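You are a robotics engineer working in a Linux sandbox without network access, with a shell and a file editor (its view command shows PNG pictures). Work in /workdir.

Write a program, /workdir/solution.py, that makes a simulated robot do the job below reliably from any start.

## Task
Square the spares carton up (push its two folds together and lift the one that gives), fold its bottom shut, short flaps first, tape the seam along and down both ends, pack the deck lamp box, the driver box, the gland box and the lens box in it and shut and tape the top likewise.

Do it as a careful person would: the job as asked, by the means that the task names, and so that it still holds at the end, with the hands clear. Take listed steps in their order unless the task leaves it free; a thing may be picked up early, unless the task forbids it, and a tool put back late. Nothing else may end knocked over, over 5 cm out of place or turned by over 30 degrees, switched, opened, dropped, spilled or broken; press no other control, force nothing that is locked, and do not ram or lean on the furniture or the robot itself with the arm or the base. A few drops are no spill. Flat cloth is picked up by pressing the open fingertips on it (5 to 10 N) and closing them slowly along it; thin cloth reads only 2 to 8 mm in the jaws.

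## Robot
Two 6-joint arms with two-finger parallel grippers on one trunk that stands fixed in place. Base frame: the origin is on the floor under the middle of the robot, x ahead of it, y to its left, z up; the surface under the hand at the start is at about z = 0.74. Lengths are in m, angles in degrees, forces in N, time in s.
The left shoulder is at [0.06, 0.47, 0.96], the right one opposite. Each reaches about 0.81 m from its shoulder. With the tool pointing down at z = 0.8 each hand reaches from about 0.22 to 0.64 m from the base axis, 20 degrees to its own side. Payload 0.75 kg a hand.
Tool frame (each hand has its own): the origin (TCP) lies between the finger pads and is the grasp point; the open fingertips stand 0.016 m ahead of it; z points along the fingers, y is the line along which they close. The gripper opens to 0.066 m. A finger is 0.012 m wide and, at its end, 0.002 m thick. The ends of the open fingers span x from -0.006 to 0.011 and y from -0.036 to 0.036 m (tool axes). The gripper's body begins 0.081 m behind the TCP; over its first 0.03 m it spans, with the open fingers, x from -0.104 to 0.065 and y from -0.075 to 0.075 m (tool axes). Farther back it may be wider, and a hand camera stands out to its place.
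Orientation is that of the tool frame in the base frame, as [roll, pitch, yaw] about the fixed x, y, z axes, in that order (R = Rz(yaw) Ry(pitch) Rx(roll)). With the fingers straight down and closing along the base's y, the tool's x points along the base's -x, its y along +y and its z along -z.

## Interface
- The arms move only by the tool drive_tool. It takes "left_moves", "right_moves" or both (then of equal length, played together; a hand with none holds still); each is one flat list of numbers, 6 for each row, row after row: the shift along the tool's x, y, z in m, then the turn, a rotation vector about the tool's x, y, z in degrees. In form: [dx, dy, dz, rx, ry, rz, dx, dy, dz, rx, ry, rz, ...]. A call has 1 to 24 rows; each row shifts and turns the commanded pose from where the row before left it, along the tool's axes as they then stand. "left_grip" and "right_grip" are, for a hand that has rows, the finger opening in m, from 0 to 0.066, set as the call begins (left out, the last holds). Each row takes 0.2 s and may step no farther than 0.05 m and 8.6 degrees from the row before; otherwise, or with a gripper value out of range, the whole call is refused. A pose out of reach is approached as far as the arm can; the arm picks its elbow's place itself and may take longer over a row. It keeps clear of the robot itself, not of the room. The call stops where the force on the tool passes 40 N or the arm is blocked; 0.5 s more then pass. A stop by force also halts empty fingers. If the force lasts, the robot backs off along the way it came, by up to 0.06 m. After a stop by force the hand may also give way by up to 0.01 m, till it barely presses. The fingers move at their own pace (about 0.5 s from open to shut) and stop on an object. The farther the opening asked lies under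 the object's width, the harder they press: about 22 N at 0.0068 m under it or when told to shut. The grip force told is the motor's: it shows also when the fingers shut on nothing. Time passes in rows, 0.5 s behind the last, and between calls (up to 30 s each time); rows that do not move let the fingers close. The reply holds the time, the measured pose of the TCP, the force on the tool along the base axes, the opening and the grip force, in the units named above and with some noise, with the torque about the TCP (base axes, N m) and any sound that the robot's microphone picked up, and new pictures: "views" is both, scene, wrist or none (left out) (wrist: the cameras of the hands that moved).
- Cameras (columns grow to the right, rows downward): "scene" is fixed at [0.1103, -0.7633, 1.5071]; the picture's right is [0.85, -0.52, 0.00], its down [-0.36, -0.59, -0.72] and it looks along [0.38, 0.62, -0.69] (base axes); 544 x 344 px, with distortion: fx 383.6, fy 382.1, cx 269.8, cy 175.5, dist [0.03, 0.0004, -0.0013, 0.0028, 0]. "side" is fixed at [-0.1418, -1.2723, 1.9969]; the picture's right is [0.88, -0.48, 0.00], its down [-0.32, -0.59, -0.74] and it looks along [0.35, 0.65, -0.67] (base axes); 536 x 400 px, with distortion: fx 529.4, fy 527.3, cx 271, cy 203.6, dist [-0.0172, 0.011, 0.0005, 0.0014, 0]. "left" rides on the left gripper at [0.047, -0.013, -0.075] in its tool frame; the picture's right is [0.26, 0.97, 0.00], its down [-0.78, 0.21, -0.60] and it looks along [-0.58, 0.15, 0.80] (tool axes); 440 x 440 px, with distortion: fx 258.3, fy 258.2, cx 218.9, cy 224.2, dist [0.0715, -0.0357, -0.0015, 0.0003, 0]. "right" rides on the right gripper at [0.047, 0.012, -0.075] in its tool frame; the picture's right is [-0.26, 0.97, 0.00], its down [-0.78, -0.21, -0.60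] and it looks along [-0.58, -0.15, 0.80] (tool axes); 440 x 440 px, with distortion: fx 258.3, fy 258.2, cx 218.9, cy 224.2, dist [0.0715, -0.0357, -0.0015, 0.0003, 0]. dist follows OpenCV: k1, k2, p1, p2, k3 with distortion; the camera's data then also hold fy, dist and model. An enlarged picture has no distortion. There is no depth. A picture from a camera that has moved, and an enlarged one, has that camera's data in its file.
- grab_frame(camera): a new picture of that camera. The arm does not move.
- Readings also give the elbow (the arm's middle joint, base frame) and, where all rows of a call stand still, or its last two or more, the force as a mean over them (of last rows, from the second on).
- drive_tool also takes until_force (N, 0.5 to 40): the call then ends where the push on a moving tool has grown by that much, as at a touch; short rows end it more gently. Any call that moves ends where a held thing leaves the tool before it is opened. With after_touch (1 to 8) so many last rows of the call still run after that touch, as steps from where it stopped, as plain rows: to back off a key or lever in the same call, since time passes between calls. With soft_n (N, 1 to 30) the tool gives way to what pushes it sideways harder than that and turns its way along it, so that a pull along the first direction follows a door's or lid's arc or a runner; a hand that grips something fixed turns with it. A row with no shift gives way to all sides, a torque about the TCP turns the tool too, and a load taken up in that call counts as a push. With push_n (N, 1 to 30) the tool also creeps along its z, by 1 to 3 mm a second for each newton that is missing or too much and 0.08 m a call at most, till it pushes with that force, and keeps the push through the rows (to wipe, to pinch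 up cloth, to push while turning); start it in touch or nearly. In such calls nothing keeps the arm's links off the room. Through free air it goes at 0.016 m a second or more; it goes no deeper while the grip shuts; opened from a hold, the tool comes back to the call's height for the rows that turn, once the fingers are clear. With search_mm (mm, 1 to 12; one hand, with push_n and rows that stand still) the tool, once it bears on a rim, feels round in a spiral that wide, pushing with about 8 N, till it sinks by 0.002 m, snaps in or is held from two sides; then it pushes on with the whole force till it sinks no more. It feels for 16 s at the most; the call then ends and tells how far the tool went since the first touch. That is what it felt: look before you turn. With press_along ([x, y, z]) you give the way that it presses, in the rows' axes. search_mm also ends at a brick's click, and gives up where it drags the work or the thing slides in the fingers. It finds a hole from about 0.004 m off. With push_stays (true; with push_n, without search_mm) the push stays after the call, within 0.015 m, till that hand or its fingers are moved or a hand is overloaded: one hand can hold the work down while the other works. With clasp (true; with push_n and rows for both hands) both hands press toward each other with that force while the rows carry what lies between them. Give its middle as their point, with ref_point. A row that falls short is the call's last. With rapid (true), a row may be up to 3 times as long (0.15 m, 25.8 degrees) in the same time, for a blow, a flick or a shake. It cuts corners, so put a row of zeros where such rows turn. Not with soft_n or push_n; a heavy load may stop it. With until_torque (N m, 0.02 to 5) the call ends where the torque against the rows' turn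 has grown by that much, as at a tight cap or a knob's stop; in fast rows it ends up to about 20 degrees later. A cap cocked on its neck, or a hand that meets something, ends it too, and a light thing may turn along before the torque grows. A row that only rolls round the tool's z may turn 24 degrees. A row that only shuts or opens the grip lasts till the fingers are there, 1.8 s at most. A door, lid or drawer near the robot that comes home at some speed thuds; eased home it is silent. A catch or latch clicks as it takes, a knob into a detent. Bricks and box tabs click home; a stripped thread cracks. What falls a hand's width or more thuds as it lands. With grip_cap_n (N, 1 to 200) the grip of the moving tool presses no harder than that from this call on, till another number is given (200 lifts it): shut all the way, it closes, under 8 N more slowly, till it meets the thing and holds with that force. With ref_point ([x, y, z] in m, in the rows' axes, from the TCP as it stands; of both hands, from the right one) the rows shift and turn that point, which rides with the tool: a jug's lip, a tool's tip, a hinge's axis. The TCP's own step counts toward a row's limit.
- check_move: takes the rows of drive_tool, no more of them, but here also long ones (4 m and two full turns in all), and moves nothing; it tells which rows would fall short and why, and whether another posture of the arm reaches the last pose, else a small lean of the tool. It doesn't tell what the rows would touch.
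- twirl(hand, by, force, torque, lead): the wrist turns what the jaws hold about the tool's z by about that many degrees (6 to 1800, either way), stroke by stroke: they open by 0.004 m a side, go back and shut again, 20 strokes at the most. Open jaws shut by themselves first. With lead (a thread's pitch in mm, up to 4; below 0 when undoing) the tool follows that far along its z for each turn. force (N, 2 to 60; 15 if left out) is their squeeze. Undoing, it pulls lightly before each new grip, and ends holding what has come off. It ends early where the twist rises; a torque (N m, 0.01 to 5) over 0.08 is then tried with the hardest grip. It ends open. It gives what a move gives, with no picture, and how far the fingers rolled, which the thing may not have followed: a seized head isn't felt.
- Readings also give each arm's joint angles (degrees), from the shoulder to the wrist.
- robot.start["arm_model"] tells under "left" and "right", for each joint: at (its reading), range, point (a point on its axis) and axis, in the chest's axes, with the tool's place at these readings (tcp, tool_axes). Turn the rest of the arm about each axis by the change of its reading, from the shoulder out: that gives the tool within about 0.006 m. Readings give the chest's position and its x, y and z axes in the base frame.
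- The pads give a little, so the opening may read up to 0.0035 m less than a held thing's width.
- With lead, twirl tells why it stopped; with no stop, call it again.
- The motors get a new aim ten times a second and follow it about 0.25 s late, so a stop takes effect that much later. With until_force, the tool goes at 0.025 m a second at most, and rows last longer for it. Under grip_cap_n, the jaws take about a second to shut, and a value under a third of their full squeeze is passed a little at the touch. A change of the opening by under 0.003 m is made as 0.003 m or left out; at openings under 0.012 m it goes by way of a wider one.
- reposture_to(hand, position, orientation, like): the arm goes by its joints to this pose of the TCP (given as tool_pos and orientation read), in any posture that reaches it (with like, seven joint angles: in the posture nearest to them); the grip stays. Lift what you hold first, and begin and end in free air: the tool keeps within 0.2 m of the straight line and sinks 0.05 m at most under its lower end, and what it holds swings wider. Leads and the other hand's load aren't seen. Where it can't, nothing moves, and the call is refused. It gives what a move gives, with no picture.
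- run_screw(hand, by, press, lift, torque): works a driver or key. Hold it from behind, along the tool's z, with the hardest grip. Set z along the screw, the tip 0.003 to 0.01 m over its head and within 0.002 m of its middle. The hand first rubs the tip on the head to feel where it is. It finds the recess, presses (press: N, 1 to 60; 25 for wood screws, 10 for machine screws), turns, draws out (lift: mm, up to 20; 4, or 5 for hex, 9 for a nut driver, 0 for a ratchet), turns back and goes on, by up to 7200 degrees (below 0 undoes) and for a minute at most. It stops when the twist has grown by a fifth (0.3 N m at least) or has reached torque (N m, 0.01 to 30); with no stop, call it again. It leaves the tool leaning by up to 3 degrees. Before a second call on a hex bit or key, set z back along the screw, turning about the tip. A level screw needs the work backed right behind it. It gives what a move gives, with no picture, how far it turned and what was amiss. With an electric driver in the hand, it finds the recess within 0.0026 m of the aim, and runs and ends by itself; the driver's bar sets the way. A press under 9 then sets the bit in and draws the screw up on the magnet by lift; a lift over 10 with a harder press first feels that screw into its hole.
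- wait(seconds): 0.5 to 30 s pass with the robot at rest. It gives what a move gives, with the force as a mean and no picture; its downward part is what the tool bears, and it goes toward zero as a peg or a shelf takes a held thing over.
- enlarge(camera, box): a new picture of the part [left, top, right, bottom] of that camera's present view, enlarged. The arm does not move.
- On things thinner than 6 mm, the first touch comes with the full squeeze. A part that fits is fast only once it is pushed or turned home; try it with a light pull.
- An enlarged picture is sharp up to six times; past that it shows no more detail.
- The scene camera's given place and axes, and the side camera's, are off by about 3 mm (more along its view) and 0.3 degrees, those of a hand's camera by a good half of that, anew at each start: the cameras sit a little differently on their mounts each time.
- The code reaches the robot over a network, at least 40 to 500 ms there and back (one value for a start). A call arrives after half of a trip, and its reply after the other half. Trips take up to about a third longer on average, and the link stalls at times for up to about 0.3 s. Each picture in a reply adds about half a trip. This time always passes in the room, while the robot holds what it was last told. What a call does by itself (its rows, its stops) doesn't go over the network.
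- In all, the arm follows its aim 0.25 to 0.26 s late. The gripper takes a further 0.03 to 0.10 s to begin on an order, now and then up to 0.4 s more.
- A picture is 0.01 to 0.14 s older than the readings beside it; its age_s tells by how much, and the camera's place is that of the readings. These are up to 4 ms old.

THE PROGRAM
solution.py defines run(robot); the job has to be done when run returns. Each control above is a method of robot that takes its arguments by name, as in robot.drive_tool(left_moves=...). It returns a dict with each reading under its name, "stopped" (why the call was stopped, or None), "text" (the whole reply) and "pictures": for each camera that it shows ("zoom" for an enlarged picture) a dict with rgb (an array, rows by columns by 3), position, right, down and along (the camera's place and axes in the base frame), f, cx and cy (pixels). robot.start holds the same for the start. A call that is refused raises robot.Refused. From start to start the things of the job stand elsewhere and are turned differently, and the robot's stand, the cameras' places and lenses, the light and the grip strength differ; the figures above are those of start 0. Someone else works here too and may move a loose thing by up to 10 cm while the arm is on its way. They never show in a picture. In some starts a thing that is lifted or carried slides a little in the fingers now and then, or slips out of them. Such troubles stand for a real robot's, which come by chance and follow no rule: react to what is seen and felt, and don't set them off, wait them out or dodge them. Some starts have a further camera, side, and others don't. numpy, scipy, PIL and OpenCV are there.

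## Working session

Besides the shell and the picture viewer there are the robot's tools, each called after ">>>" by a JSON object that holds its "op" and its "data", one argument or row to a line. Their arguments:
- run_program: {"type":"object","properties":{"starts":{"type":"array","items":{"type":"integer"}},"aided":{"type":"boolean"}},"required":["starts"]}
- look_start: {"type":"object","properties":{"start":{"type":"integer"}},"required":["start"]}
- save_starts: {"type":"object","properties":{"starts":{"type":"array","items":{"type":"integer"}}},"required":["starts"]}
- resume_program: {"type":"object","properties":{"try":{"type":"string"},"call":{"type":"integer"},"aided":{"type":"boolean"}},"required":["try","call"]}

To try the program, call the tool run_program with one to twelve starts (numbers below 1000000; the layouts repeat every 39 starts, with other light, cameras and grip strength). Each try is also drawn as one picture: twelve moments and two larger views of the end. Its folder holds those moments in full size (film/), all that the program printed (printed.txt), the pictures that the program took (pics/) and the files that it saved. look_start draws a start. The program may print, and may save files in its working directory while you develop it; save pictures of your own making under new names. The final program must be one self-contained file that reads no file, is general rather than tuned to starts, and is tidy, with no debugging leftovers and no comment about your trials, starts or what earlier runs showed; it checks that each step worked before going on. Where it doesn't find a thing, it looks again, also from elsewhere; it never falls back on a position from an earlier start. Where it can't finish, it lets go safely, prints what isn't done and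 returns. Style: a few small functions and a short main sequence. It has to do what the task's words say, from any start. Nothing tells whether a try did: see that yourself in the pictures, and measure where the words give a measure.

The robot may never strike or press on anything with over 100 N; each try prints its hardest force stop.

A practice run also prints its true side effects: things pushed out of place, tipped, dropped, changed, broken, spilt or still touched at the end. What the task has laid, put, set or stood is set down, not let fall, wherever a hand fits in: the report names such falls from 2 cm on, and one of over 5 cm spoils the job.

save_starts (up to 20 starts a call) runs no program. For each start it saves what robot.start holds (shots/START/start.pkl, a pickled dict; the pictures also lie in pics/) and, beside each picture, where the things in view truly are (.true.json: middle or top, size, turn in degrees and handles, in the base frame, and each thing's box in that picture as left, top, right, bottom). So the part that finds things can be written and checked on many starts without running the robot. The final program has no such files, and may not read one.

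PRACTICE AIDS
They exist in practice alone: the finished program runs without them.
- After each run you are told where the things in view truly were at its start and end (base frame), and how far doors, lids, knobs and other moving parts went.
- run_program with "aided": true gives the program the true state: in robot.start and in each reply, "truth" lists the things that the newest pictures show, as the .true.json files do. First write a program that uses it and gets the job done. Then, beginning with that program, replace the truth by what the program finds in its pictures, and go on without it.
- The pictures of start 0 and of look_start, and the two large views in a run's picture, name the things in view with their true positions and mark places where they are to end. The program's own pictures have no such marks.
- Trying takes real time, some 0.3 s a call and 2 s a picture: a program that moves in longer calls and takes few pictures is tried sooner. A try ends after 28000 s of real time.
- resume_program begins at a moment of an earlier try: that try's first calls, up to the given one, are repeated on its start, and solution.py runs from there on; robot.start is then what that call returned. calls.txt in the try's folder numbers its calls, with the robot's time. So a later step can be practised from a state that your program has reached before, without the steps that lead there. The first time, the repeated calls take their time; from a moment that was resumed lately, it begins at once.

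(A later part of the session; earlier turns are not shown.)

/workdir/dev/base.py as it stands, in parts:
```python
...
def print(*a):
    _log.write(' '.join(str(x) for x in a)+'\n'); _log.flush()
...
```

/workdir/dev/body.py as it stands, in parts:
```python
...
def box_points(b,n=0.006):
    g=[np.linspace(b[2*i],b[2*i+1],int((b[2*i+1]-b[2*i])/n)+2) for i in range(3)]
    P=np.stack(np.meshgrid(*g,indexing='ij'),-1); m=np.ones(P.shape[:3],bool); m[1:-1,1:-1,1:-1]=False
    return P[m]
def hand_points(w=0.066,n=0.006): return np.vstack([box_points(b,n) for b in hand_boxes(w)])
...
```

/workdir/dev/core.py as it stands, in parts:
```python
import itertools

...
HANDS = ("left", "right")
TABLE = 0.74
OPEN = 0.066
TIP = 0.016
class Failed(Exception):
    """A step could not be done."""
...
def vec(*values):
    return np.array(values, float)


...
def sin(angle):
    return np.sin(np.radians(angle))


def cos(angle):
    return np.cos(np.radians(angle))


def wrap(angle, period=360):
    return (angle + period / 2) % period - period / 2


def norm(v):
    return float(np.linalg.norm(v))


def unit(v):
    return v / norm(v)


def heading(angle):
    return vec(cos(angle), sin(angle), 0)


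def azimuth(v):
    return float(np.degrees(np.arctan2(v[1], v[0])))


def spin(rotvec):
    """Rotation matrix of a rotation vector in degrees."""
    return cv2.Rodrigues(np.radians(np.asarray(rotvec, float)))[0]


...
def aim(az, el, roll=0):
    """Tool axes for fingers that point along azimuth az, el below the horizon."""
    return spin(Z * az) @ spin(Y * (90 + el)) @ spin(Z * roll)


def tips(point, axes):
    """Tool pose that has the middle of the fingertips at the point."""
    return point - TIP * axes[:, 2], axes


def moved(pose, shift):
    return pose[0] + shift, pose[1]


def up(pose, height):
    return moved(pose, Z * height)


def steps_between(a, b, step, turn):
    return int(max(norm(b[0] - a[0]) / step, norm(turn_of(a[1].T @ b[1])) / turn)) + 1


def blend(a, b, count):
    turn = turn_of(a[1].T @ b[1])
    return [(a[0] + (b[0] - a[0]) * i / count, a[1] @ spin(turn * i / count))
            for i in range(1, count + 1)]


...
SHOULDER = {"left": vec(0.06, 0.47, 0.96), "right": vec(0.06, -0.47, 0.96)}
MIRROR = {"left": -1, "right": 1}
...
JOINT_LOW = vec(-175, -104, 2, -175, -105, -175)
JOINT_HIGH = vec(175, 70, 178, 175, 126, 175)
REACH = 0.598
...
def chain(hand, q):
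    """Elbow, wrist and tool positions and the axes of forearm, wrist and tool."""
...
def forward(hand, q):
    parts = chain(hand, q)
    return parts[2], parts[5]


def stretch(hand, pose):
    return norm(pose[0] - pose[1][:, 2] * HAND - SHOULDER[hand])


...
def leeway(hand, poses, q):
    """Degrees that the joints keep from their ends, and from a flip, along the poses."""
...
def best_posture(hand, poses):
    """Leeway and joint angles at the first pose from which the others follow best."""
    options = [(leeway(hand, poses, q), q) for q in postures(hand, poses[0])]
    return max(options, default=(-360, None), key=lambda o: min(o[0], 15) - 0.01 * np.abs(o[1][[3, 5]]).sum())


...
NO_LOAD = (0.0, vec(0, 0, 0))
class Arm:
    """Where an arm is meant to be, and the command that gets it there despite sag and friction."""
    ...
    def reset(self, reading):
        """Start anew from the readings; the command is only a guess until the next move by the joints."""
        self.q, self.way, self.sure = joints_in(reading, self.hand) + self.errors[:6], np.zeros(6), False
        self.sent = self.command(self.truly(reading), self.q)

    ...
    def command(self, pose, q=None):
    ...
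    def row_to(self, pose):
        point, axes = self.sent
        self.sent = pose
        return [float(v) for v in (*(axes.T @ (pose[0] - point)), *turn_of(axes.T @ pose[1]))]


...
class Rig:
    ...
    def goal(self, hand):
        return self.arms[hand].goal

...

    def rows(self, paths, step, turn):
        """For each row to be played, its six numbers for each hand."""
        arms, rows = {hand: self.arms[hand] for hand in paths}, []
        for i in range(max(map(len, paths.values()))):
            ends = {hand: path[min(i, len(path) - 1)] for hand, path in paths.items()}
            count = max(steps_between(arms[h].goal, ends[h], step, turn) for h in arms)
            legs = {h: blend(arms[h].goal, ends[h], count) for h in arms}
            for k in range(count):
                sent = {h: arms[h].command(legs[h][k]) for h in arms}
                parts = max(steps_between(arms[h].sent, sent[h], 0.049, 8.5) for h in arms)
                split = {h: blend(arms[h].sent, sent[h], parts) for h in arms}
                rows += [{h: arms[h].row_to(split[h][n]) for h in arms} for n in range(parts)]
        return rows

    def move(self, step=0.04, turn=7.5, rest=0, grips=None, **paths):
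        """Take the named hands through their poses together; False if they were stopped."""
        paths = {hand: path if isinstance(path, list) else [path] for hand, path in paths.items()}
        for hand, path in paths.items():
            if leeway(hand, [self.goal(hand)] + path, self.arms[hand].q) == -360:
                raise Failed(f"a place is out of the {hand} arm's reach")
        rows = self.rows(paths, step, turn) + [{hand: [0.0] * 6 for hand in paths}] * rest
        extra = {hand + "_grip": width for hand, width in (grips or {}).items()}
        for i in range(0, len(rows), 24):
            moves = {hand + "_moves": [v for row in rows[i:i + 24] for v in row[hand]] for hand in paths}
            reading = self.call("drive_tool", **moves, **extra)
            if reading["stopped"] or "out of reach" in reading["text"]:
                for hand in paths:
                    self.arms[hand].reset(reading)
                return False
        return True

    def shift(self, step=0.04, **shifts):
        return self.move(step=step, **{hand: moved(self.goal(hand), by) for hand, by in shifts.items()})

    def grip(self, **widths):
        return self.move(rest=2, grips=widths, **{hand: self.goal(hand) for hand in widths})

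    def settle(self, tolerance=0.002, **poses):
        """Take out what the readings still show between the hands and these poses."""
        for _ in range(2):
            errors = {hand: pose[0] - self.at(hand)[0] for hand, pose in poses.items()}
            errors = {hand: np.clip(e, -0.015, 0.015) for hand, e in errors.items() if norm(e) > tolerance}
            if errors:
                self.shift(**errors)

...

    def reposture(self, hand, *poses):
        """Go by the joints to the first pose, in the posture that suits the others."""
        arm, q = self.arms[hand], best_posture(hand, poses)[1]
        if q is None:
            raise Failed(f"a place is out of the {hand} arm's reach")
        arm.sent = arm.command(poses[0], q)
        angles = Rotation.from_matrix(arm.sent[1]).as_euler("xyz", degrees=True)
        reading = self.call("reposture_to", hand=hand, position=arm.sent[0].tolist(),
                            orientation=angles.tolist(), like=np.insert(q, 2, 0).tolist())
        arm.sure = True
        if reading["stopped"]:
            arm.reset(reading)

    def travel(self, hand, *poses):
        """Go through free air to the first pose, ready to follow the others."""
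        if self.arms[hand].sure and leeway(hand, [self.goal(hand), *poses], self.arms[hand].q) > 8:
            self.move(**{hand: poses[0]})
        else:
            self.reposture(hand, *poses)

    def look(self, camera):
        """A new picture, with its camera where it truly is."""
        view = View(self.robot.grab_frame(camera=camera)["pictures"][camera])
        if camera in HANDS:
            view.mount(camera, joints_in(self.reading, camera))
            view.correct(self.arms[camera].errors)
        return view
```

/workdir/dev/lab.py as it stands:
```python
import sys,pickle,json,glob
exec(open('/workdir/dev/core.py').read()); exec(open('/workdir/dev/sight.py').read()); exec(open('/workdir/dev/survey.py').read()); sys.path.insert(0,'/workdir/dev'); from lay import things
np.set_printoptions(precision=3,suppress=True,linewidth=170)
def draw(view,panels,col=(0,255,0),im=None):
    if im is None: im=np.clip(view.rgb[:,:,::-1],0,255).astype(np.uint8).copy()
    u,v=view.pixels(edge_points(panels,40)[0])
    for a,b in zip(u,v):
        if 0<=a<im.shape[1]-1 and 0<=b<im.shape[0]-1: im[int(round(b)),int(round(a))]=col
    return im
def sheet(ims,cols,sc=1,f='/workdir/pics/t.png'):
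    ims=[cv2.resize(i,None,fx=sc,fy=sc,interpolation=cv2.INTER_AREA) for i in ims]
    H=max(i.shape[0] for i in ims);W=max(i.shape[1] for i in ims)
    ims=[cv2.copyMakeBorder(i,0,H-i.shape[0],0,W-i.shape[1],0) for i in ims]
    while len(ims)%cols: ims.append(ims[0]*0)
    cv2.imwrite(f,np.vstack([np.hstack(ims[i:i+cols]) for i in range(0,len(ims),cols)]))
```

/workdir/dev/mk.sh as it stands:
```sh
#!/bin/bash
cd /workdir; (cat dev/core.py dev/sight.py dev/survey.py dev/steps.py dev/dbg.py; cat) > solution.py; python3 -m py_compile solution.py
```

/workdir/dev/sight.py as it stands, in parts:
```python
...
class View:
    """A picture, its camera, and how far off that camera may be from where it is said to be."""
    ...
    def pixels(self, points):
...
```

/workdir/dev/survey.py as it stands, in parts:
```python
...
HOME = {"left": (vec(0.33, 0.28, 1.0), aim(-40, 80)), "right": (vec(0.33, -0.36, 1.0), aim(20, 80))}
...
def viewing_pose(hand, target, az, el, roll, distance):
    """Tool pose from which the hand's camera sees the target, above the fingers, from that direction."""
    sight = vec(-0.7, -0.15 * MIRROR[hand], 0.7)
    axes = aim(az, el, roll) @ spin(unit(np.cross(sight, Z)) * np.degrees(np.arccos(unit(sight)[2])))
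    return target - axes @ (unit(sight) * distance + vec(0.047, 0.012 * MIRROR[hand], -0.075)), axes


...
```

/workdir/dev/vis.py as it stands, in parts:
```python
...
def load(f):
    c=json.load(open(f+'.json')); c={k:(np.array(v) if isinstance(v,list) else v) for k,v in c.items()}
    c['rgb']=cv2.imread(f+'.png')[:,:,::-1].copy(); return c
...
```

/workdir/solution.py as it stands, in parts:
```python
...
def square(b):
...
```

View /workdir/start0/pics/000_scene.png

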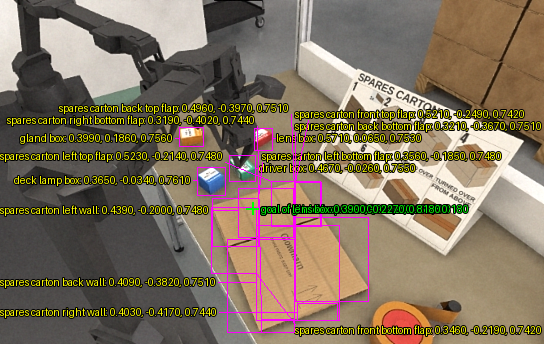

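View /workdir/pics/t.png

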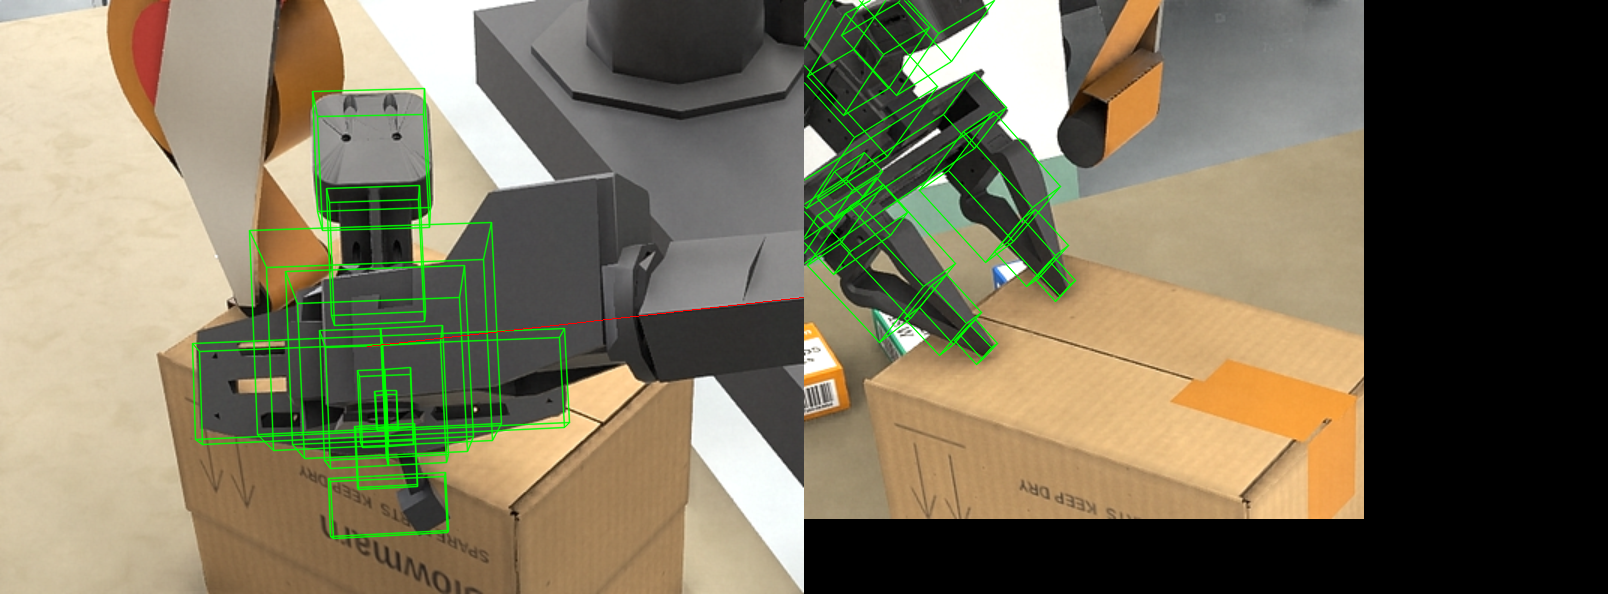

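```bash
cd /workdir; python3 - <<'E'
import re
s=open('dev/core.py').read()
a=s.index('    def reposture(self, hand, *poses):'); b=s.index('    def look(self, camera):')
s=s[:a]+'''    def reposture(self, hand, *poses):
        """Go by the joints to the first pose, in the posture that suits the others."""
        arm, q = self.arms[hand], best_posture(hand, poses)[1]
        if q is None:
            raise Failed(f"a place is out of the {hand} arm's reach")
        ahead = copy.copy(arm)
        ahead.sent = ahead.command(poses[0], q)
        angles = Rotation.from_matrix(ahead.sent[1]).as_euler("xyz", degrees=True)
        try:
            self.call("reposture_to", hand=hand, position=ahead.sent[0].tolist(),
                      orientation=angles.tolist(), like=np.insert(q, 2, 0).tolist())
        except self.robot.Refused:
            return self.swing(hand, q)
        ahead.sure, self.arms[hand] = True, ahead
        return self.went(hand)

    def swing(self, hand, q):
        """Turn all joints evenly to these angles."""
        arm, rows = self.arms[hand], []
        for between in np.linspace(arm.q, q, int(np.abs(q - arm.q).max() / 7) + 2)[1:]:
            rows += self.rows_to({hand: arm.command(forward(hand, between), between)})
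        return self.play(rows)

    def travel(self, **paths):
        """Take the hands through free air to their first poses, ready to follow the others."""
        straight = {hand: path[0] for hand, path in paths.items() if self.arms[hand].sure
                    and leeway(hand, [self.goal(hand), *path], self.arms[hand].q) > min(8, best_posture(hand, path)[0] - 1)}
        arrived = [self.reposture(hand, *paths[hand]) for hand in paths if hand not in straight]
        return all(arrived) and (not straight or self.move(**straight))

'''+s[b:]
a=s.index('    def rows(self, paths, step, turn):'); b=s.index('    def shift(self, step')
s=s[:a]+'''    def went(self, *hands):
        """Whether the last call ran to its end; if not, the hands start anew from where they are."""
        stopped = self.reading["stopped"] or "out of reach" in self.reading["text"]
        for hand in hands if stopped else ():
            self.arms[hand].reset(self.reading)
        return not stopped

    def rows_to(self, commands):
        count = max(steps_between(self.arms[hand].sent, pose, 0.049, 8.5) for hand, pose in commands.items())
        legs = {hand: blend(self.arms[hand].sent, pose, count) for hand, pose in commands.items()}
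        return [{hand: self.arms[hand].row_to(leg[i]) for hand, leg in legs.items()} for i in range(count)]

    def play(self, rows, **extra):
        for i in range(0, len(rows), 24):
            self.call("drive_tool", **{hand + "_moves": [v for row in rows[i:i + 24] for v in row[hand]]
                                       for hand in rows[0]}, **extra)
            if not self.went(*rows[0]):
                return False
        return True

    def move(self, step=0.04, turn=7.5, rest=0, grips=None, **paths):
        """Take the named hands through their poses together; False if they were stopped."""
        paths, rows = {hand: path if isinstance(path, list) else [path] for hand, path in paths.items()}, []
        for hand, path in paths.items():
            if leeway(hand, [self.goal(hand)] + path, self.arms[hand].q) == -360:
                raise Failed(f"a place is out of the {hand} arm's reach")
        for i in range(max(map(len, paths.values()))):
            ends = {hand: path[min(i, len(path) - 1)] for hand, path in paths.items()}
            count = max(steps_between(self.goal(hand), end, step, turn) for hand, end in ends.items())
            for poses in zip(*[blend(self.goal(hand), end, count) for hand, end in ends.items()]):
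                rows += self.rows_to({hand: self.arms[hand].command(pose) for hand, pose in zip(ends, poses)})
        return self.play(rows + [{hand: [0.0] * 6 for hand in paths}] * rest,
                         **{hand + "_grip": width for hand, width in (grips or {}).items()})

'''+s[b:]
s=s.replace('import itertools','import copy\nimport itertools')
open('dev/core.py','w').write(s)
E
cat > dev/steps.py <<'E'


# ------------------------------------------------------------------ carton

LYING, BOTTOM_UP, ON_SIDE, UPRIGHT = range(4)
MIDDLE_HEIGHT = (0.077, 0.127, 0.077, 0.053)
END = {"left": 1, "right": -1}
SQUARING_PLACE, WORK_PLACE, PACKING_PLACE = (0.33, -0.03, 90), (0.355, -0.08, 120), (0.34, 0.0, 100)


class Carton:
    """Where the carton is, and how many quarter turns it has made about its long side."""

    def __init__(self, stance, x, y, az):
        self.stance, self.place, self.az = stance, vec(x, y, az), az
        self.along, self.across = heading(az), heading(az - 90)
        self.rim = MIDDLE_HEIGHT[stance] + 0.05

    def at(self, along, across, height):
        return vec(*self.place[:2], TABLE + height) + along * self.along + across * self.across

    def toward(self, place, share):
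        return Carton(self.stance, *(self.place + share * (vec(*place) - self.place)))


def for_both(path_of):
    return {hand: path_of(hand) for hand in HANDS}


def part(paths, start, end=None):
    return {hand: path[start:end] for hand, path in paths.items()}


def watch(rig, carton, hands=HANDS):
    """Lift the hands to where their cameras see the carton."""
    rig.travel(**{hand: [viewing_pose(hand, carton.at(0, 0, 0.1), 58 * MIRROR[hand], 50, 0, 0.43)] for hand in hands})


def drag_flat(rig, flat):
    """Press on the flat carton and slide it to where both hands can work on it."""
    places = [flat.toward(SQUARING_PLACE, share) for share in np.linspace(0, 1, 6)]
    path = [tips(c.at(-0.06, 0, 0.012), aim(c.az - 30, 72)) for c in places]
    rig.travel(right=[up(path[0], 0.1), *path])
    rig.move(right=up(path[0], 0.015))
    rig.move(right=[up(pose, -0.012) for pose in path], step=0.02, turn=4)
    rig.shift(right=Z * 0.1)


def fold_hook(flat, angle, ahead, down, lean=28):
    """Right fingertip at the flat carton's free fold, once that is lifted by the angle."""
    point = flat.at(ahead - 0.112 - 0.15 * cos(angle), -0.02, 0.15 * sin(angle) + 0.002 - down)
    axes = spin(-flat.along * lean) @ aim(flat.az, 88, -45)
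    return tips(point + 0.033 * axes[:, 1] * np.sign(axes[:, 1] @ flat.along) + 0.006 * axes[:, 0], axes)


def square_up(rig, flat):
    """The left hand backs one fold; the right pushes the other toward it, lifts it and bends it past square."""
    def backing(el, back=0.0, height=0.0):
        return tips(flat.at(0.111 + back, 0, height), aim(flat.az + 180, el))

    low = {"left": backing(72, 0.024), "right": fold_hook(flat, 0, -0.021, 0.002)}
    rig.travel(left=[up(low["left"], 0.1), low["left"]],
               right=[up(low["right"], 0.1), low["right"], fold_hook(flat, 90, 0, 0, 12), fold_hook(flat, 135, 0, 0, 12)])
    rig.move(**for_both(lambda hand: up(low[hand], 0.015)))
    rig.move(left=up(low["left"], -0.003), right=up(low["right"], -0.005), step=0.007)
    left, right = (rig.at(hand)[0][2] - low[hand][0][2] + 0.001 for hand in HANDS)

    def hooks(*rows):
        return [up(fold_hook(flat, *row), right) for row in rows]

    rig.move(left=up(low["left"], left), right=up(low["right"], right))
    rig.move(left=backing(72, 0, left), step=0.01, right=hooks(
        (0, 0, 0.002), *[(angle, ahead, 0.002) for angle, ahead in (
            (0, 0.018), (7, 0.018), (15, 0.015), (20, 0.013), (30, 0.01), (40, 0.008), (50, 0.007))]))
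    rig.move(left=[backing(el, 0, left + 0.001 * i) for i, el in enumerate((62, 54, 48, 45), 1)], step=0.01,
             right=hooks((60, 0.006, 0.002, 24), (70, 0.005, 0.005, 18), (80, 0.004, 0.01, 12), (88, 0.002, 0.016, 12)))
    rig.move(left=[moved(rig.goal("left"), out * flat.along + rise * Z) for out, rise in ((0.03, 0.01), (0.13, 0.15))])
    rig.move(right=hooks(*[(angle, 0.002, 0.016, 12) for angle in (100, 110, 120, 130, 135)]), step=0.01, rest=15)
    rig.move(right=hooks(*[(angle, 0, 0.008, 12) for angle in (125, 115, 105, 95)],
                         (85, 0, -0.01, 12), (80, 0, -0.06, 12)), step=0.01)


CLASP_POINT = ((0, 0.09), (0, 0.128), (-0.02, 0.09))
CLASP = dict(pitch=15, start=-60)


def tumble(rig, carton, place):
    """Clasp the end walls, lift the carton, roll it forward by a quarter turn and set it down at the place."""
    stance = carton.stance
    offset = vec(*CLASP_POINT[stance]) - (0, MIDDLE_HEIGHT[stance])
    wide, high = ((-0.127, 0.127), (-0.077, 0.077), (-0.127, 0.053))[stance], ((-0.077, 0.077), (-0.127, 0.053))[stance % 2]

    def pose(hand, share, gap, lift=0.0):
        c, angle = carton.toward(place, share), 90 * share
        roll = np.array([[cos(angle), sin(angle)], [-sin(angle), cos(angle)]])
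        across, height = roll @ offset - (0, min(roll[1] @ corner for corner in itertools.product(wide, high)))
        axes = spin(c.along * (CLASP["start"] + angle)) @ aim(c.az - 90 - 90 * END[hand], CLASP["pitch"])
        return tips(c.at(END[hand] * gap / 2, across, height + lift), axes)

    paths = for_both(lambda hand: [
        pose(hand, 0, 0.29, 0.13), pose(hand, 0, 0.27), pose(hand, 0, 0.24), pose(hand, 0, 0.207),
        *[pose(hand, share, 0.207, 0.025) for share in np.linspace(0, 1, 7)],
        pose(hand, 1, 0.207), pose(hand, 1, 0.27), pose(hand, 1, 0.3, 0.13)])
    rig.travel(**paths)
    rig.move(**part(paths, 1, 3), grips=for_both(lambda hand: OPEN))
    rig.move(**part(paths, 3, 4), step=0.007)
    rig.move(**part(paths, 4, 11), step=0.02, turn=5)
    rig.move(**part(paths, 11, 13), step=0.01)
    rig.move(**part(paths, 13))


def slide(rig, carton, place):
    """Pinch both upright short flaps and slide the carton to the place."""
    def pinch(hand, share):
        c = carton.toward(place, share)
        return tips(c.at(END[hand] * 0.111, 0, c.rim + 0.045), aim(c.az - 90, 90))

    paths = for_both(lambda hand: [up(pinch(hand, 0), 0.07), *[pinch(hand, share) for share in np.linspace(0, 1, 5)],
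                                   up(pinch(hand, 1), 0.07)])
    rig.travel(**paths)
    rig.move(**part(paths, 1, 2), grips=for_both(lambda hand: OPEN), step=0.02)
    rig.grip(left=0, right=0)
    rig.move(**part(paths, 2, 6), step=0.015, turn=4)
    rig.grip(left=OPEN, right=OPEN)
    rig.move(**part(paths, 6))


def on_flap(hinge, inward, angle, radius, off):
    """A point off the outside of a flap that is folded inward by the angle."""
    return hinge + radius * (Z * cos(angle) + inward * sin(angle)) + off * (Z * sin(angle) - inward * cos(angle))


def fold_short_flaps(rig, carton):
    """Bend both short flaps well past flat, so that they stay down when they spring back."""
    def pose(hand, angle, el, radius=0.042, off=0.005):
        inward = -END[hand] * carton.along
        return tips(on_flap(carton.at(END[hand] * 0.112, 0, carton.rim - 0.004), inward, angle, radius, off),
                    aim(azimuth(inward), el, 55))

    paths = for_both(lambda hand: [up(pose(hand, 0, 50, 0.055, 0.035), 0.06), *[pose(hand, *row) for row in (
        (0, 50, 0.055, 0.03), (0, 50, 0.055), (25, 50, 0.052), (50, 55, 0.048), (75, 62, 0.045), (100, 68), (120, 72),
        (136, 76), (149, 82), (110, 72), (85, 72), (80, 72, 0.042, 0.125))]])
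    rig.travel(**paths)
    rig.move(**part(paths, 1, 2), grips=for_both(lambda hand: 0))
    rig.move(**part(paths, 2, 10), step=0.01, turn=4)
    rig.call("wait", seconds=5)
    rig.move(**part(paths, 10, 12), step=0.012, turn=4)
    rig.move(**part(paths, 12))


def fold_long_flaps(rig, carton):
    """Fold both long flaps flat; they spring back half way."""
    def pose(hand, angle, off=0.007):
        hinge = carton.at(0, END[hand] * 0.076, carton.rim)
        return tips(on_flap(hinge, -END[hand] * carton.across, angle, 0.052, off),
                    aim(carton.az + 160, 45, 90) if hand == "left" else aim(carton.az - 20, 55, 90))

    paths = for_both(lambda hand: [
        up(pose(hand, 0, 0.037), 0.07), pose(hand, 0, 0.032),
        *[pose(hand, angle) for angle in (0, 12, 25, 40, 55, 72, 88, 70, 45)], up(pose(hand, 30, 0.027), 0.06)])
    rig.travel(**paths)
    rig.move(**part(paths, 1, 2), grips=for_both(lambda hand: 0))
    folded = rig.follow(**part(paths, 2, 9))
    rig.call("wait", seconds=3)
    rig.move(**part(paths, 9, 11), step=0.012)
    rig.move(**part(paths, 11))
    return folded


# ---------------------------------------------------------------- tape gun

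ROLLER, GUN_MIDDLE, GUN_MASS = vec(0.1415, -0.05, 0), vec(0.02, 0, 0), 0.43
GUN_GRASP = tips(vec(-0.042, -0.018, -0.023), aim(0, 95, 180))

# The roller's way: along the seam, above the top, the handle's lean ahead and its lean aside.
FIRST_END = ((-0.19, 0.02, -10, 0), (-0.15, -0.05, -48, 0), (-0.108, -0.05, -48, 0), (-0.108, 0.012, -48, 0),
             (-0.108, 0.024, -45, 0), (-0.108, 0.02, -10, 0), (-0.10, 0.012, -5, 0), (-0.09, 0.005, -5, 0),
             (0, 0.005, -5, 0))
SECOND_END = ((0, 0.005, -5, 0), (0.105, 0.005, 0, 0), (0.11, 0.006, 45, 0), (0.13, 0.002, 60, 0), (0.134, -0.012, 66, 0),
              (0.108, -0.016, 68, 0), (0.108, -0.055, 68, 0), (0.112, -0.055, 45, 0), (0.15, -0.045, 45, 0),
              (0.2, 0.01, 40, 0))


def gun_path(carton, grasp, rows):
    """Tool poses that take the roller through these rows, given the tool's pose on the gun."""
    poses = []
    for a, b in zip(rows, rows[1:]):
        for along, height, lean, aside in np.linspace(a, b, int(abs(b[2] - a[2]) / 8) + 2)[bool(poses):]:
            axes = spin(carton.along * aside) @ spin(-carton.across * lean) @ np.column_stack([-Z, -carton.along, -carton.across])
            poses.append((carton.at(along, 0, carton.rim + 0.002 + height) + axes @ (grasp[0] - ROLLER), axes @ grasp[1]))
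    return poses


def take_gun(rig, gun):
    grasp = (gun[0] + gun[1] @ GUN_GRASP[0], gun[1] @ GUN_GRASP[1])
    rig.travel(right=[up(grasp, 0.1), grasp, up(grasp, 0.3)])
    rig.move(right=grasp, step=0.02, grips={"right": OPEN})
    rig.settle(right=grasp)
    rig.grip(right=0)
    rig.arms["right"].load = (GUN_MASS, GUN_GRASP[1].T @ (GUN_MIDDLE - GUN_GRASP[0]))
    rig.move(right=up(grasp, 0.03), step=0.01)
    rig.move(right=up(grasp, 0.3), step=0.025)
    return grasp


def return_gun(rig, grasp):
    rig.swing("right", best_posture("right", [up(grasp, 0.3), grasp])[1])
    rig.move(right=up(grasp, 0.09), step=0.03)
    rig.move(right=up(grasp, 0.002), step=0.01)
    rig.arms["right"].load = NO_LOAD
    rig.move(right=grasp)
    rig.grip(right=OPEN)
    rig.move(right=up(grasp, 0.15))


def hold_flaps(rig, carton):
    """Press both long flaps flat with the open left fingers, either side of the seam."""
    path = [tips(carton.at(0.07, 0, carton.rim + height), aim(carton.az + 180, 45))
            for height in (0.1, 0.055, 0.037, 0.022, 0.01, 0.004)]
    rig.travel(left=path)
    rig.move(left=path[1], grips={"left": OPEN})
    flat = rig.follow(left=path[2:])
    rig.shift(left=-Z * 0.005)
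    return flat


def hold_aside(rig, carton):
    """Move the left hand's hold off the seam, out of the roller's way."""
    def pose(along, across, height):
        return tips(carton.at(along, across, carton.rim + height), aim(carton.az + 130, 45))

    rig.move(left=[up(rig.goal("left"), 0.04), pose(0.07, 0.07, 0.04), pose(0.04, 0.058, 0.02)], grips={"left": 0})
    rig.move(left=pose(0.04, 0.058, -0.018), step=0.01)


def tape_seam(rig, carton, gun):
    lay = take_gun(rig, gun)
    grasp = GUN_GRASP
    rig.swing("right", best_posture("right", gun_path(carton, grasp, FIRST_END + SECOND_END))[1])
    grasp = see_held_gun(rig, grasp)
    hold_flaps(rig, carton)
    rig.move(right=gun_path(carton, grasp, FIRST_END[:2]), step=0.02)
    rig.move(right=gun_path(carton, grasp, FIRST_END[1:]), step=0.008, turn=4.5)
    hold_aside(rig, carton)
    rig.move(right=gun_path(carton, grasp, SECOND_END), step=0.008, turn=4.5)
    rig.move(left=[up(rig.goal("left"), 0.05), moved(rig.goal("left"), vec(0.03, 0.2, 0.15))])
    rig.move(right=gun_path(carton, grasp, (SECOND_END[-1], (0.15, 0.08, 10, 0), (-0.12, 0.08, -10, 0), FIRST_END[0])), step=0.03)
    return_gun(rig, lay)


# ------------------------------------------------------------------- boxes

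BOXES = {"lens box": vec(0.088, 0.044, 0.026), "deck lamp box": vec(0.052, 0.052, 0.042),
         "gland box": vec(0.066, 0.05, 0.032), "driver box": vec(0.075, 0.046, 0.03)}
PARKING_Y, PACKING_EL, FLOOR = 0.285, 65, 0.008
# In the carton: where each box comes down, where it is slid to, and its place across.
PACKING = {"lens box": (-0.028, -0.028, 0.022), "deck lamp box": (0.028, -0.026, 0.036),
           "gland box": (-0.024, -0.024, -0.031), "driver box": (0.031, 0.031, 0.026)}


def box_grasps(name, place, els, ahead=0.0, height=0.012):
    """Left-hand grasps across the box that the arm reaches, the best first."""
    options = []
    for el, turn in itertools.product(els, range(0, 360, 90 if name == "deck lamp box" else 180)):
        az = place[2] + turn
        grasp = tips(vec(*place[:2], TABLE + height) + ahead * heading(az), aim(az, el))
        if stretch("left", grasp) < 0.588 and best_posture("left", [up(grasp, 0.09), grasp])[0] > 4:
            options.append((abs(wrap(az - azimuth(grasp[0] - SHOULDER["left"]))) / 20 - el, grasp, el))
    return [option[1:] for option in sorted(options, key=lambda o: o[0])]


def pick(rig, grasp, *then):
    rig.travel(left=[up(grasp, 0.09), grasp, up(grasp, 0.09), *then])
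    rig.move(left=grasp, step=0.025, grips={"left": OPEN})
    rig.settle(left=grasp)
    rig.grip(left=0)


def pull_nearer(rig, name, place):
    """Press on a box that the fingers can't get round, and draw it toward the left arm."""
    top = vec(*place[:2], TABLE + BOXES[name][2] + 0.003)
    way = heading(azimuth(SHOULDER["left"] - top))
    for hand, el in itertools.product(HANDS, (60, 50, 42, 35)):
        press = tips(top, aim(azimuth(top - SHOULDER[hand]), el))
        path = [up(press, 0.06), up(press, 0.01), up(press, -0.012), moved(press, 0.11 * way - 0.012 * Z), moved(press, 0.11 * way + 0.1 * Z)]
        if max(stretch(hand, pose) for pose in path) < 0.59:
            rig.travel(**{hand: path})
            rig.move(**{hand: path[1]}, grips={hand: 0.02})
            rig.move(**{hand: path[2:4]}, step=0.012)
            return rig.move(**{hand: path[4]}, grips={hand: OPEN})
    raise Failed(f"the {name} is out of reach")


def park(rig, name, boxes):
    """Stand the box out of the carton's way, by the left arm."""
    grasps = box_grasps(name, boxes[name], (90, 80, 70, 60, 50))
    if not grasps:
        return pull_nearer(rig, name, boxes[name])
    (grasp, el), others = grasps[0], [place[:2] for other, place in boxes.items() if other != name]
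    x = next(x for x in np.arange(0.28, 0.7, 0.005) if all(norm((x, PARKING_Y) - other) > 0.082 for other in others))
    put = tips(vec(x, PARKING_Y, grasp[0][2] + TIP * grasp[1][2, 2] + 0.001), aim(-90, el))
    pick(rig, grasp, up(put, 0.08), put)
    rig.move(left=[up(grasp, 0.08), up(put, 0.08), up(put, 0.015)])
    rig.move(left=put, step=0.01)
    rig.grip(left=OPEN)
    rig.move(left=up(put, 0.1))


def pack(rig, name, place, carton):
    """Set the box down in the carton, clear of where the short flaps will be bent in."""
    first, last, across = PACKING[name]
    side, height = np.sign(across), BOXES[name][2] - 0.011
    grasp = box_grasps(name, place, [PACKING_EL], 0.036 - abs(across), height)[0][0]

    def pose(along, lift):
        return tips(carton.at(along, side * 0.036, max(FLOOR + height, 0.028) + lift), aim(carton.az - 90 * side, PACKING_EL))

    way = [pose(first, 0.21), pose(first, 0.02), pose(first, 0.003), pose(last, 0.002)]
    pick(rig, grasp, up(grasp, 0.22), *way)
    rig.move(left=[up(grasp, 0.22), way[0]])
    rig.move(left=way[1], step=0.025)
    rig.move(left=way[2:], step=0.01)
    rig.grip(left=BOXES[name][1] + 0.008)
    rig.move(left=pose(last, 0.21), step=0.025)
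E
cat > dev/chk.py <<'E'
import sys
for f in ('core','sight','survey','steps','body'): exec(open('/workdir/dev/%s.py'%f).read())
sys.path.insert(0,'/workdir/dev'); from lay import things
from scipy.spatial import cKDTree
np.set_printoptions(precision=3,suppress=True,linewidth=170)
class R0:
    class Refused(Exception): pass
_HP={}
def hp(w):
    w=round(w,3)
    if w not in _HP: _HP[w]=hand_points(w,0.012)
    return _HP[w]
def ring(c,r,h):
    return np.array([[c[0]+r*cos(a),c[1]+r*sin(a),z] for a in range(0,360,20) for z in (-h,0,h)])
GUNP=np.vstack([ring((0.034,0.0095),0.053,0.027),ring((0.1415,-0.05),0.011,0.027),box_points((-0.1535,-0.024,-0.029,-0.007,-0.017,0.017),0.015),box_points((0.08,0.14,-0.05,-0.02,-0.027,0.027),0.015)])
def capsule(a,b,r):
    d=unit(b-a); e=unit(np.cross(d,vec(0.3,0.2,0.9))); f=np.cross(d,e)
    return np.array([a+(b-a)*s+r*(e*cos(k)+f*sin(k)) for s in np.linspace(0,1,14) for k in range(0,360,45)])
def boxdist(P,c,R,half):
    d=np.abs((P-c)@R)-half
    return (np.linalg.norm(np.maximum(d,0),axis=1)+np.minimum(d.max(1),0)).min()
class Fake(Rig):
    def __init__(s):
        s.robot=R0; s.arms={}; s.w={h:OPEN for h in HANDS}; s.S=[]; s.gun=None; s.t=0; s.obs={}; s.k=0; s.notes=[]
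        for h in HANDS:
            a=Arm.__new__(Arm); a.hand=h; a.load=NO_LOAD; a.errors=np.zeros(12); a.way=np.zeros(6); a.sure=True
            a.q=best_posture(h,[HOME[h]])[1]; a.sent=a.command(HOME[h],a.q); s.arms[h]=a
        s.reading={'stopped':None,'text':''}
    def at(s,h): return s.goal(h)
    def force(s,h): return np.zeros(3)
    def width(s,h): return s.w[h]
    def rec(s,q=None):
        qq={h:s.arms[h].q.copy() for h in HANDS}; qq.update(q or {})
        s.S.append((qq,dict(s.w),s.gun if s.arms['right'].load[0] else None,s.k))
    def rows_to(s,c): s.rec(); return super().rows_to(c)
    def move(s,**k):
        s.k+=1; s.w.update(k.get('grips') or {}); return super().move(**k)
    def follow(s,limit=0,**p): return s.move(step=0.012,turn=4,**p)
    def swing(s,h,q): s.k+=1; return super().swing(h,q)
    def call(s,name,**k):
        if name=='drive_tool': s.t+=0.8+0.2*max(len(v) for n,v in k.items() if 'moves' in n)/6
        if name=='wait': s.t+=k['seconds']
        if name=='reposture_to':
            h=k['hand']; q=np.delete(k['like'],2); q0=s.arms[h].q; s.k+=1; s.t+=3; s.notes.append('jump %s k%d %s'%(h[0],s.k,(q-q0).round()))
            for x in np.linspace(q0,q,int(np.abs(q-q0).max()/6)+2): s.rec({h:x})
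        return s.reading
    def report(s,tag,obs={},show=True,lim=0.02):
        res={}
        def put(n,v,k):
            if n not in res or v<res[n][0]: res[n]=(v,k)
        for q,w,gun,k in s.S:
            P={}
            for h in HANDS:
                e,wr,p,_,_,R=chain(h,q[h]); H=hp(w[h]); body=H[:,2]<-0.03
                parts={h[0].upper()+'tip':H[~body]@R.T+p,h[0].upper()+'hand':H[body]@R.T+p,h[0].upper()+'arm':np.vstack([capsule(e,wr,0.04),capsule((e+SHOULDER[h])/2,e,0.04)])}
                if h=='right' and gun is not None: parts['gun']=((GUNP-gun[0])@gun[1])@R.T+p
                P[h]=np.vstack(list(parts.values()))
                put(h[0]+' joint',min((q[h]-JOINT_LOW).min(),(JOINT_HIGH-q[h]).min())/1000,k); put(h[0]+' reach',REACH-norm(wr-SHOULDER[h]),k)
                for n,pts in parts.items():
                    put(n+'-table',pts[:,2].min()-TABLE,k)
                    put(n+'-platform',boxdist(pts,vec(-0.12,0,0.79),np.eye(3),vec(0.3,0.65,0.04)),k)
                    for on,bs in obs.items():
                        for b in bs: put(n+'-'+on,boxdist(pts,*b),k)
            put('arms',cKDTree(P['left']).query(P['right'])[0].min(),k)
        o=['%s %.0f@%d'%(n,v*1e3,k) for n,(v,k) in res.items() if v<lim]
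        if show: print('%-10s t%.0f'%(tag,s.t),'; '.join(o),*s.notes)
        s.S=[]; s.k=0; s.t=0; s.notes=[]; return res
def leaflet(x=0.49,y=-0.2,yaw=0):
    R=spin(Z*yaw)@spin(Y*20); return [(vec(x,y,TABLE)+R@vec(0.003,0,0.15),R,vec(0.003,0.25,0.15))]
def solid(c,h,half_w=0.077,w0=0): return [(c.at(0,w0,h/2),np.column_stack([c.along,-c.across,Z]),vec(0.113,half_w,h/2))]
def shell(c,lo,hi,ends=True):
    R=np.column_stack([c.along,-c.across,Z]); m=(lo+hi)/2; hh=(hi-lo)/2
    return [(c.at(0,s*0.086,m),R,vec(0.113,0.012,hh)) for s in (1,-1)]+[(c.at(s*0.122,0,m),R,vec(0.012,0.076,hh)) for s in (1,-1) if ends]
PARKED=[(vec(0.4,0.285,0.761),np.eye(3),vec(0.15,0.044,0.021))]
def see_held_gun(rig,g):
    rig.gun=tips(vec(-0.045,-0.018,-0.022),aim(0,80,180)); return rig.gun
E
cat > /tmp/c1.py <<'E'
exec(open('/workdir/dev/chk.py').read())
b=Fake(); O={'leaf':leaflet(),'boxes':PARKED}
def do(tag,f,*a,**obs):
    try: f(b,*a)
    except Failed as e: print(tag,'FAILED',e,'k',b.k)
    b.report(tag,{**O,**obs})
A=Carton(LYING,*SQUARING_PLACE)
do('watch',watch,A); do('square',square_up,A); do('watch',watch,A,c=solid(A,0.154,0.127))
do('tumble',tumble,A,SQUARING_PLACE); B=Carton(BOTTOM_UP,*SQUARING_PLACE); do('watch',watch,B,c=solid(B,0.254))
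do('slide',slide,B,WORK_PLACE); B=Carton(BOTTOM_UP,*WORK_PLACE); do('watch',watch,B,c=solid(B,0.254))
def shut(B):
    do('short',fold_short_flaps,B,c=shell(B,0,B.rim+0.076,False)); do('watch',watch,B,c=solid(B,B.rim+0.076))
    do('long',fold_long_flaps,B,c=solid(B,B.rim)); do('watch',watch,B,c=solid(B,B.rim+0.054))
    b.gun=GUN_GRASP
    do('tape',tape_seam,B,(vec(0.44,-0.6,0.769),spin(Z*15)),c=solid(B,B.rim+0.002)); do('watch',watch,B,c=solid(B,B.rim))
shut(B)
do('tumble',tumble,B,(0.36,-0.04,100)); C=Carton(ON_SIDE,0.36,-0.04,100); do('watch',watch,C,c=solid(C,0.154,0.09,-0.037))
do('tumble',tumble,C,PACKING_PLACE); D=Carton(UPRIGHT,*PACKING_PLACE); do('watch',watch,D,c=solid(D,0.18))
for n,x in zip(BOXES,(0.28,0.36,0.45,0.53)): do('pack',pack,n,vec(x,0.285,90),D,wall=shell(D,0,0.103),flap=shell(D,0.103,0.179))
do('watch',watch,D,c=solid(D,0.18))
do('slide',slide,D,WORK_PLACE); D=Carton(UPRIGHT,*WORK_PLACE); do('watch',watch,D,c=solid(D,0.18))
shut(D)
E
time python3 /tmp/c1.py
```

```text
watch      t2 
square     t30 Ltip-table -6@6; Lhand-table 16@6; Lhand-boxes 7@7; Rtip-table -7@3; Rhand-platform 4@3
watch      t3 
tumble     t20 Lhand-boxes 16@3 jump l k1 [ -26.   12.   52.  -60. -161.  -36.] jump r k2 [ -32.   18.   47.  -71. -167.  -29.]
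watch      t6  jump l k1 [ 35. -13. -33.  98. 168. -82.] jump r k2 [ 39. -19. -27. 103. 176. -86.]
slide      t11 l reach 10@6
watch      t3 l reach 17@1
short      t17 Lhand-c 3@3; Rhand-c 3@3
watch      t2 
long       t15 Ltip-c 5@3; Rtip-c 6@3
watch      t4 
tape       t97 Ltip-c -21@14; Lhand-c 4@14; r joint 14@15; r reach 4@15; Rtip-table 5@22; arms 19@15; gun-table -48@20; gun-leaf 1@11; gun-c -21@15 jump r k1 [-66.  32.   6. -11. -41. 161.]
watch      t6  jump r k1 [  66.  -28.   -2.   10.   33. -160.]
tumble     t20 Lhand-platform -8@3; r joint 12@2; Rhand-leaf 13@3 jump l k1 [  14.   -5.   62.   29. -150.  -85.] jump r k2 [ -35.   42.   -3. -108. -194.   10.]
watch      t6 r joint 20@1; Rtip-leaf 4@2; Rhand-leaf 20@2 jump l k1 [ 26. -11. -49.  80. 162. -70.] jump r k2 [ 36. -35. -13. 111. 185. -89.]
tumble     t20 Lhand-platform 9@3; Lhand-boxes -10@6 jump l k1 [ -11.    4.   62.  -35. -157.  -45.] jump r k2 [ -35.   24.   36.  -88. -175.  -14.]
watch      t6 Rtip-leaf 19@2 jump l k1 [ 32. -17. -44.  84. 165. -69.] jump r k2 [ 37. -32. -16. 108. 180. -82.]
pack       t18 l joint 15@6; l reach 1@4; Ltip-table 10@2; Ltip-boxes -21@2; Lhand-boxes 6@2; Lhand-wall 5@6; Lhand-flap -3@6; Larm-flap 13@6; arms 11@4
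pack FAILED a place is out of the left arm's reach k 8
pack       t15 l joint 16@6; Ltip-boxes -16@3; Ltip-flap -7@1; Lhand-wall 10@6; Lhand-flap 5@6
pack FAILED a place is out of the left arm's reach k 4
pack       t7 Ltip-table 16@2; Ltip-boxes -20@2; Ltip-wall -11@1; Ltip-flap -11@1; Lhand-boxes 12@2; Lhand-wall -9@1; Lhand-flap -12@1
pack       t17 Ltip-table 14@2; Ltip-boxes -20@2; Lhand-boxes 10@3; Lhand-wall 3@6; Lhand-flap -3@6; Larm-flap 17@6
watch      t3 
slide      t11 
watch      t3 
short      t17 Lhand-c 3@3; Rhand-c 3@3
watch      t2 
long       t15 l joint 18@3; Ltip-c 5@3; Rtip-c 6@3
watch      t4 
tape       t96 Ltip-c -21@14; Lhand-c 4@14; r joint 7@15; r reach 19@15; Rtip-table 5@22; Rtip-leaf -3@6; Rhand-platform -13@15; arms 19@15; gun-table -48@20; gun-leaf -3@18; gun-c -21@15 jump r k1 [-66.  32.   6. -11. -41. 161.]
watch      t6  jump r k1 [  66.  -28.   -2.   10.   33. -160.]
real	0m16.064s
user	0m15.918s
sys	0m0.139s
```

```bash
cd /workdir; ls shots/18 shots/18/pics; cat > /tmp/l.py <<'E'
exec(open('/workdir/dev/lab.py').read())
ims=[]
for i in (18,26,0,10):
    S=pickle.load(open(f'/workdir/shots/{i}/start.pkl','rb'))
    v=View(S['pictures']['scene'])
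    im=np.clip(v.rgb[:,:,::-1],0,255).astype(np.uint8).copy()
    im=cv2.resize(im,None,fx=1.5,fy=1.5)
    for x in (0.4,0.5,0.6,0.7):
        for y in np.arange(-0.7,0.3,0.1):
            u,w=v.pixels(vec(x,y,TABLE)); cv2.circle(im,(int(u*1.5),int(w*1.5)),2,(0,0,255) if abs(y)>0.01 else (255,0,0),-1)
    ims.append(im)
sheet(ims,2)
E
python3 /tmp/l.py
```

```text
shots/18:
pics
start.pkl

shots/18/pics:
000_left.json
000_left.png
000_left.true.json
000_right.json
000_right.png
000_right.true.json
000_scene.json
000_scene.png
000_scene.true.json
000_side.json
000_side.png
000_side.true.json
```

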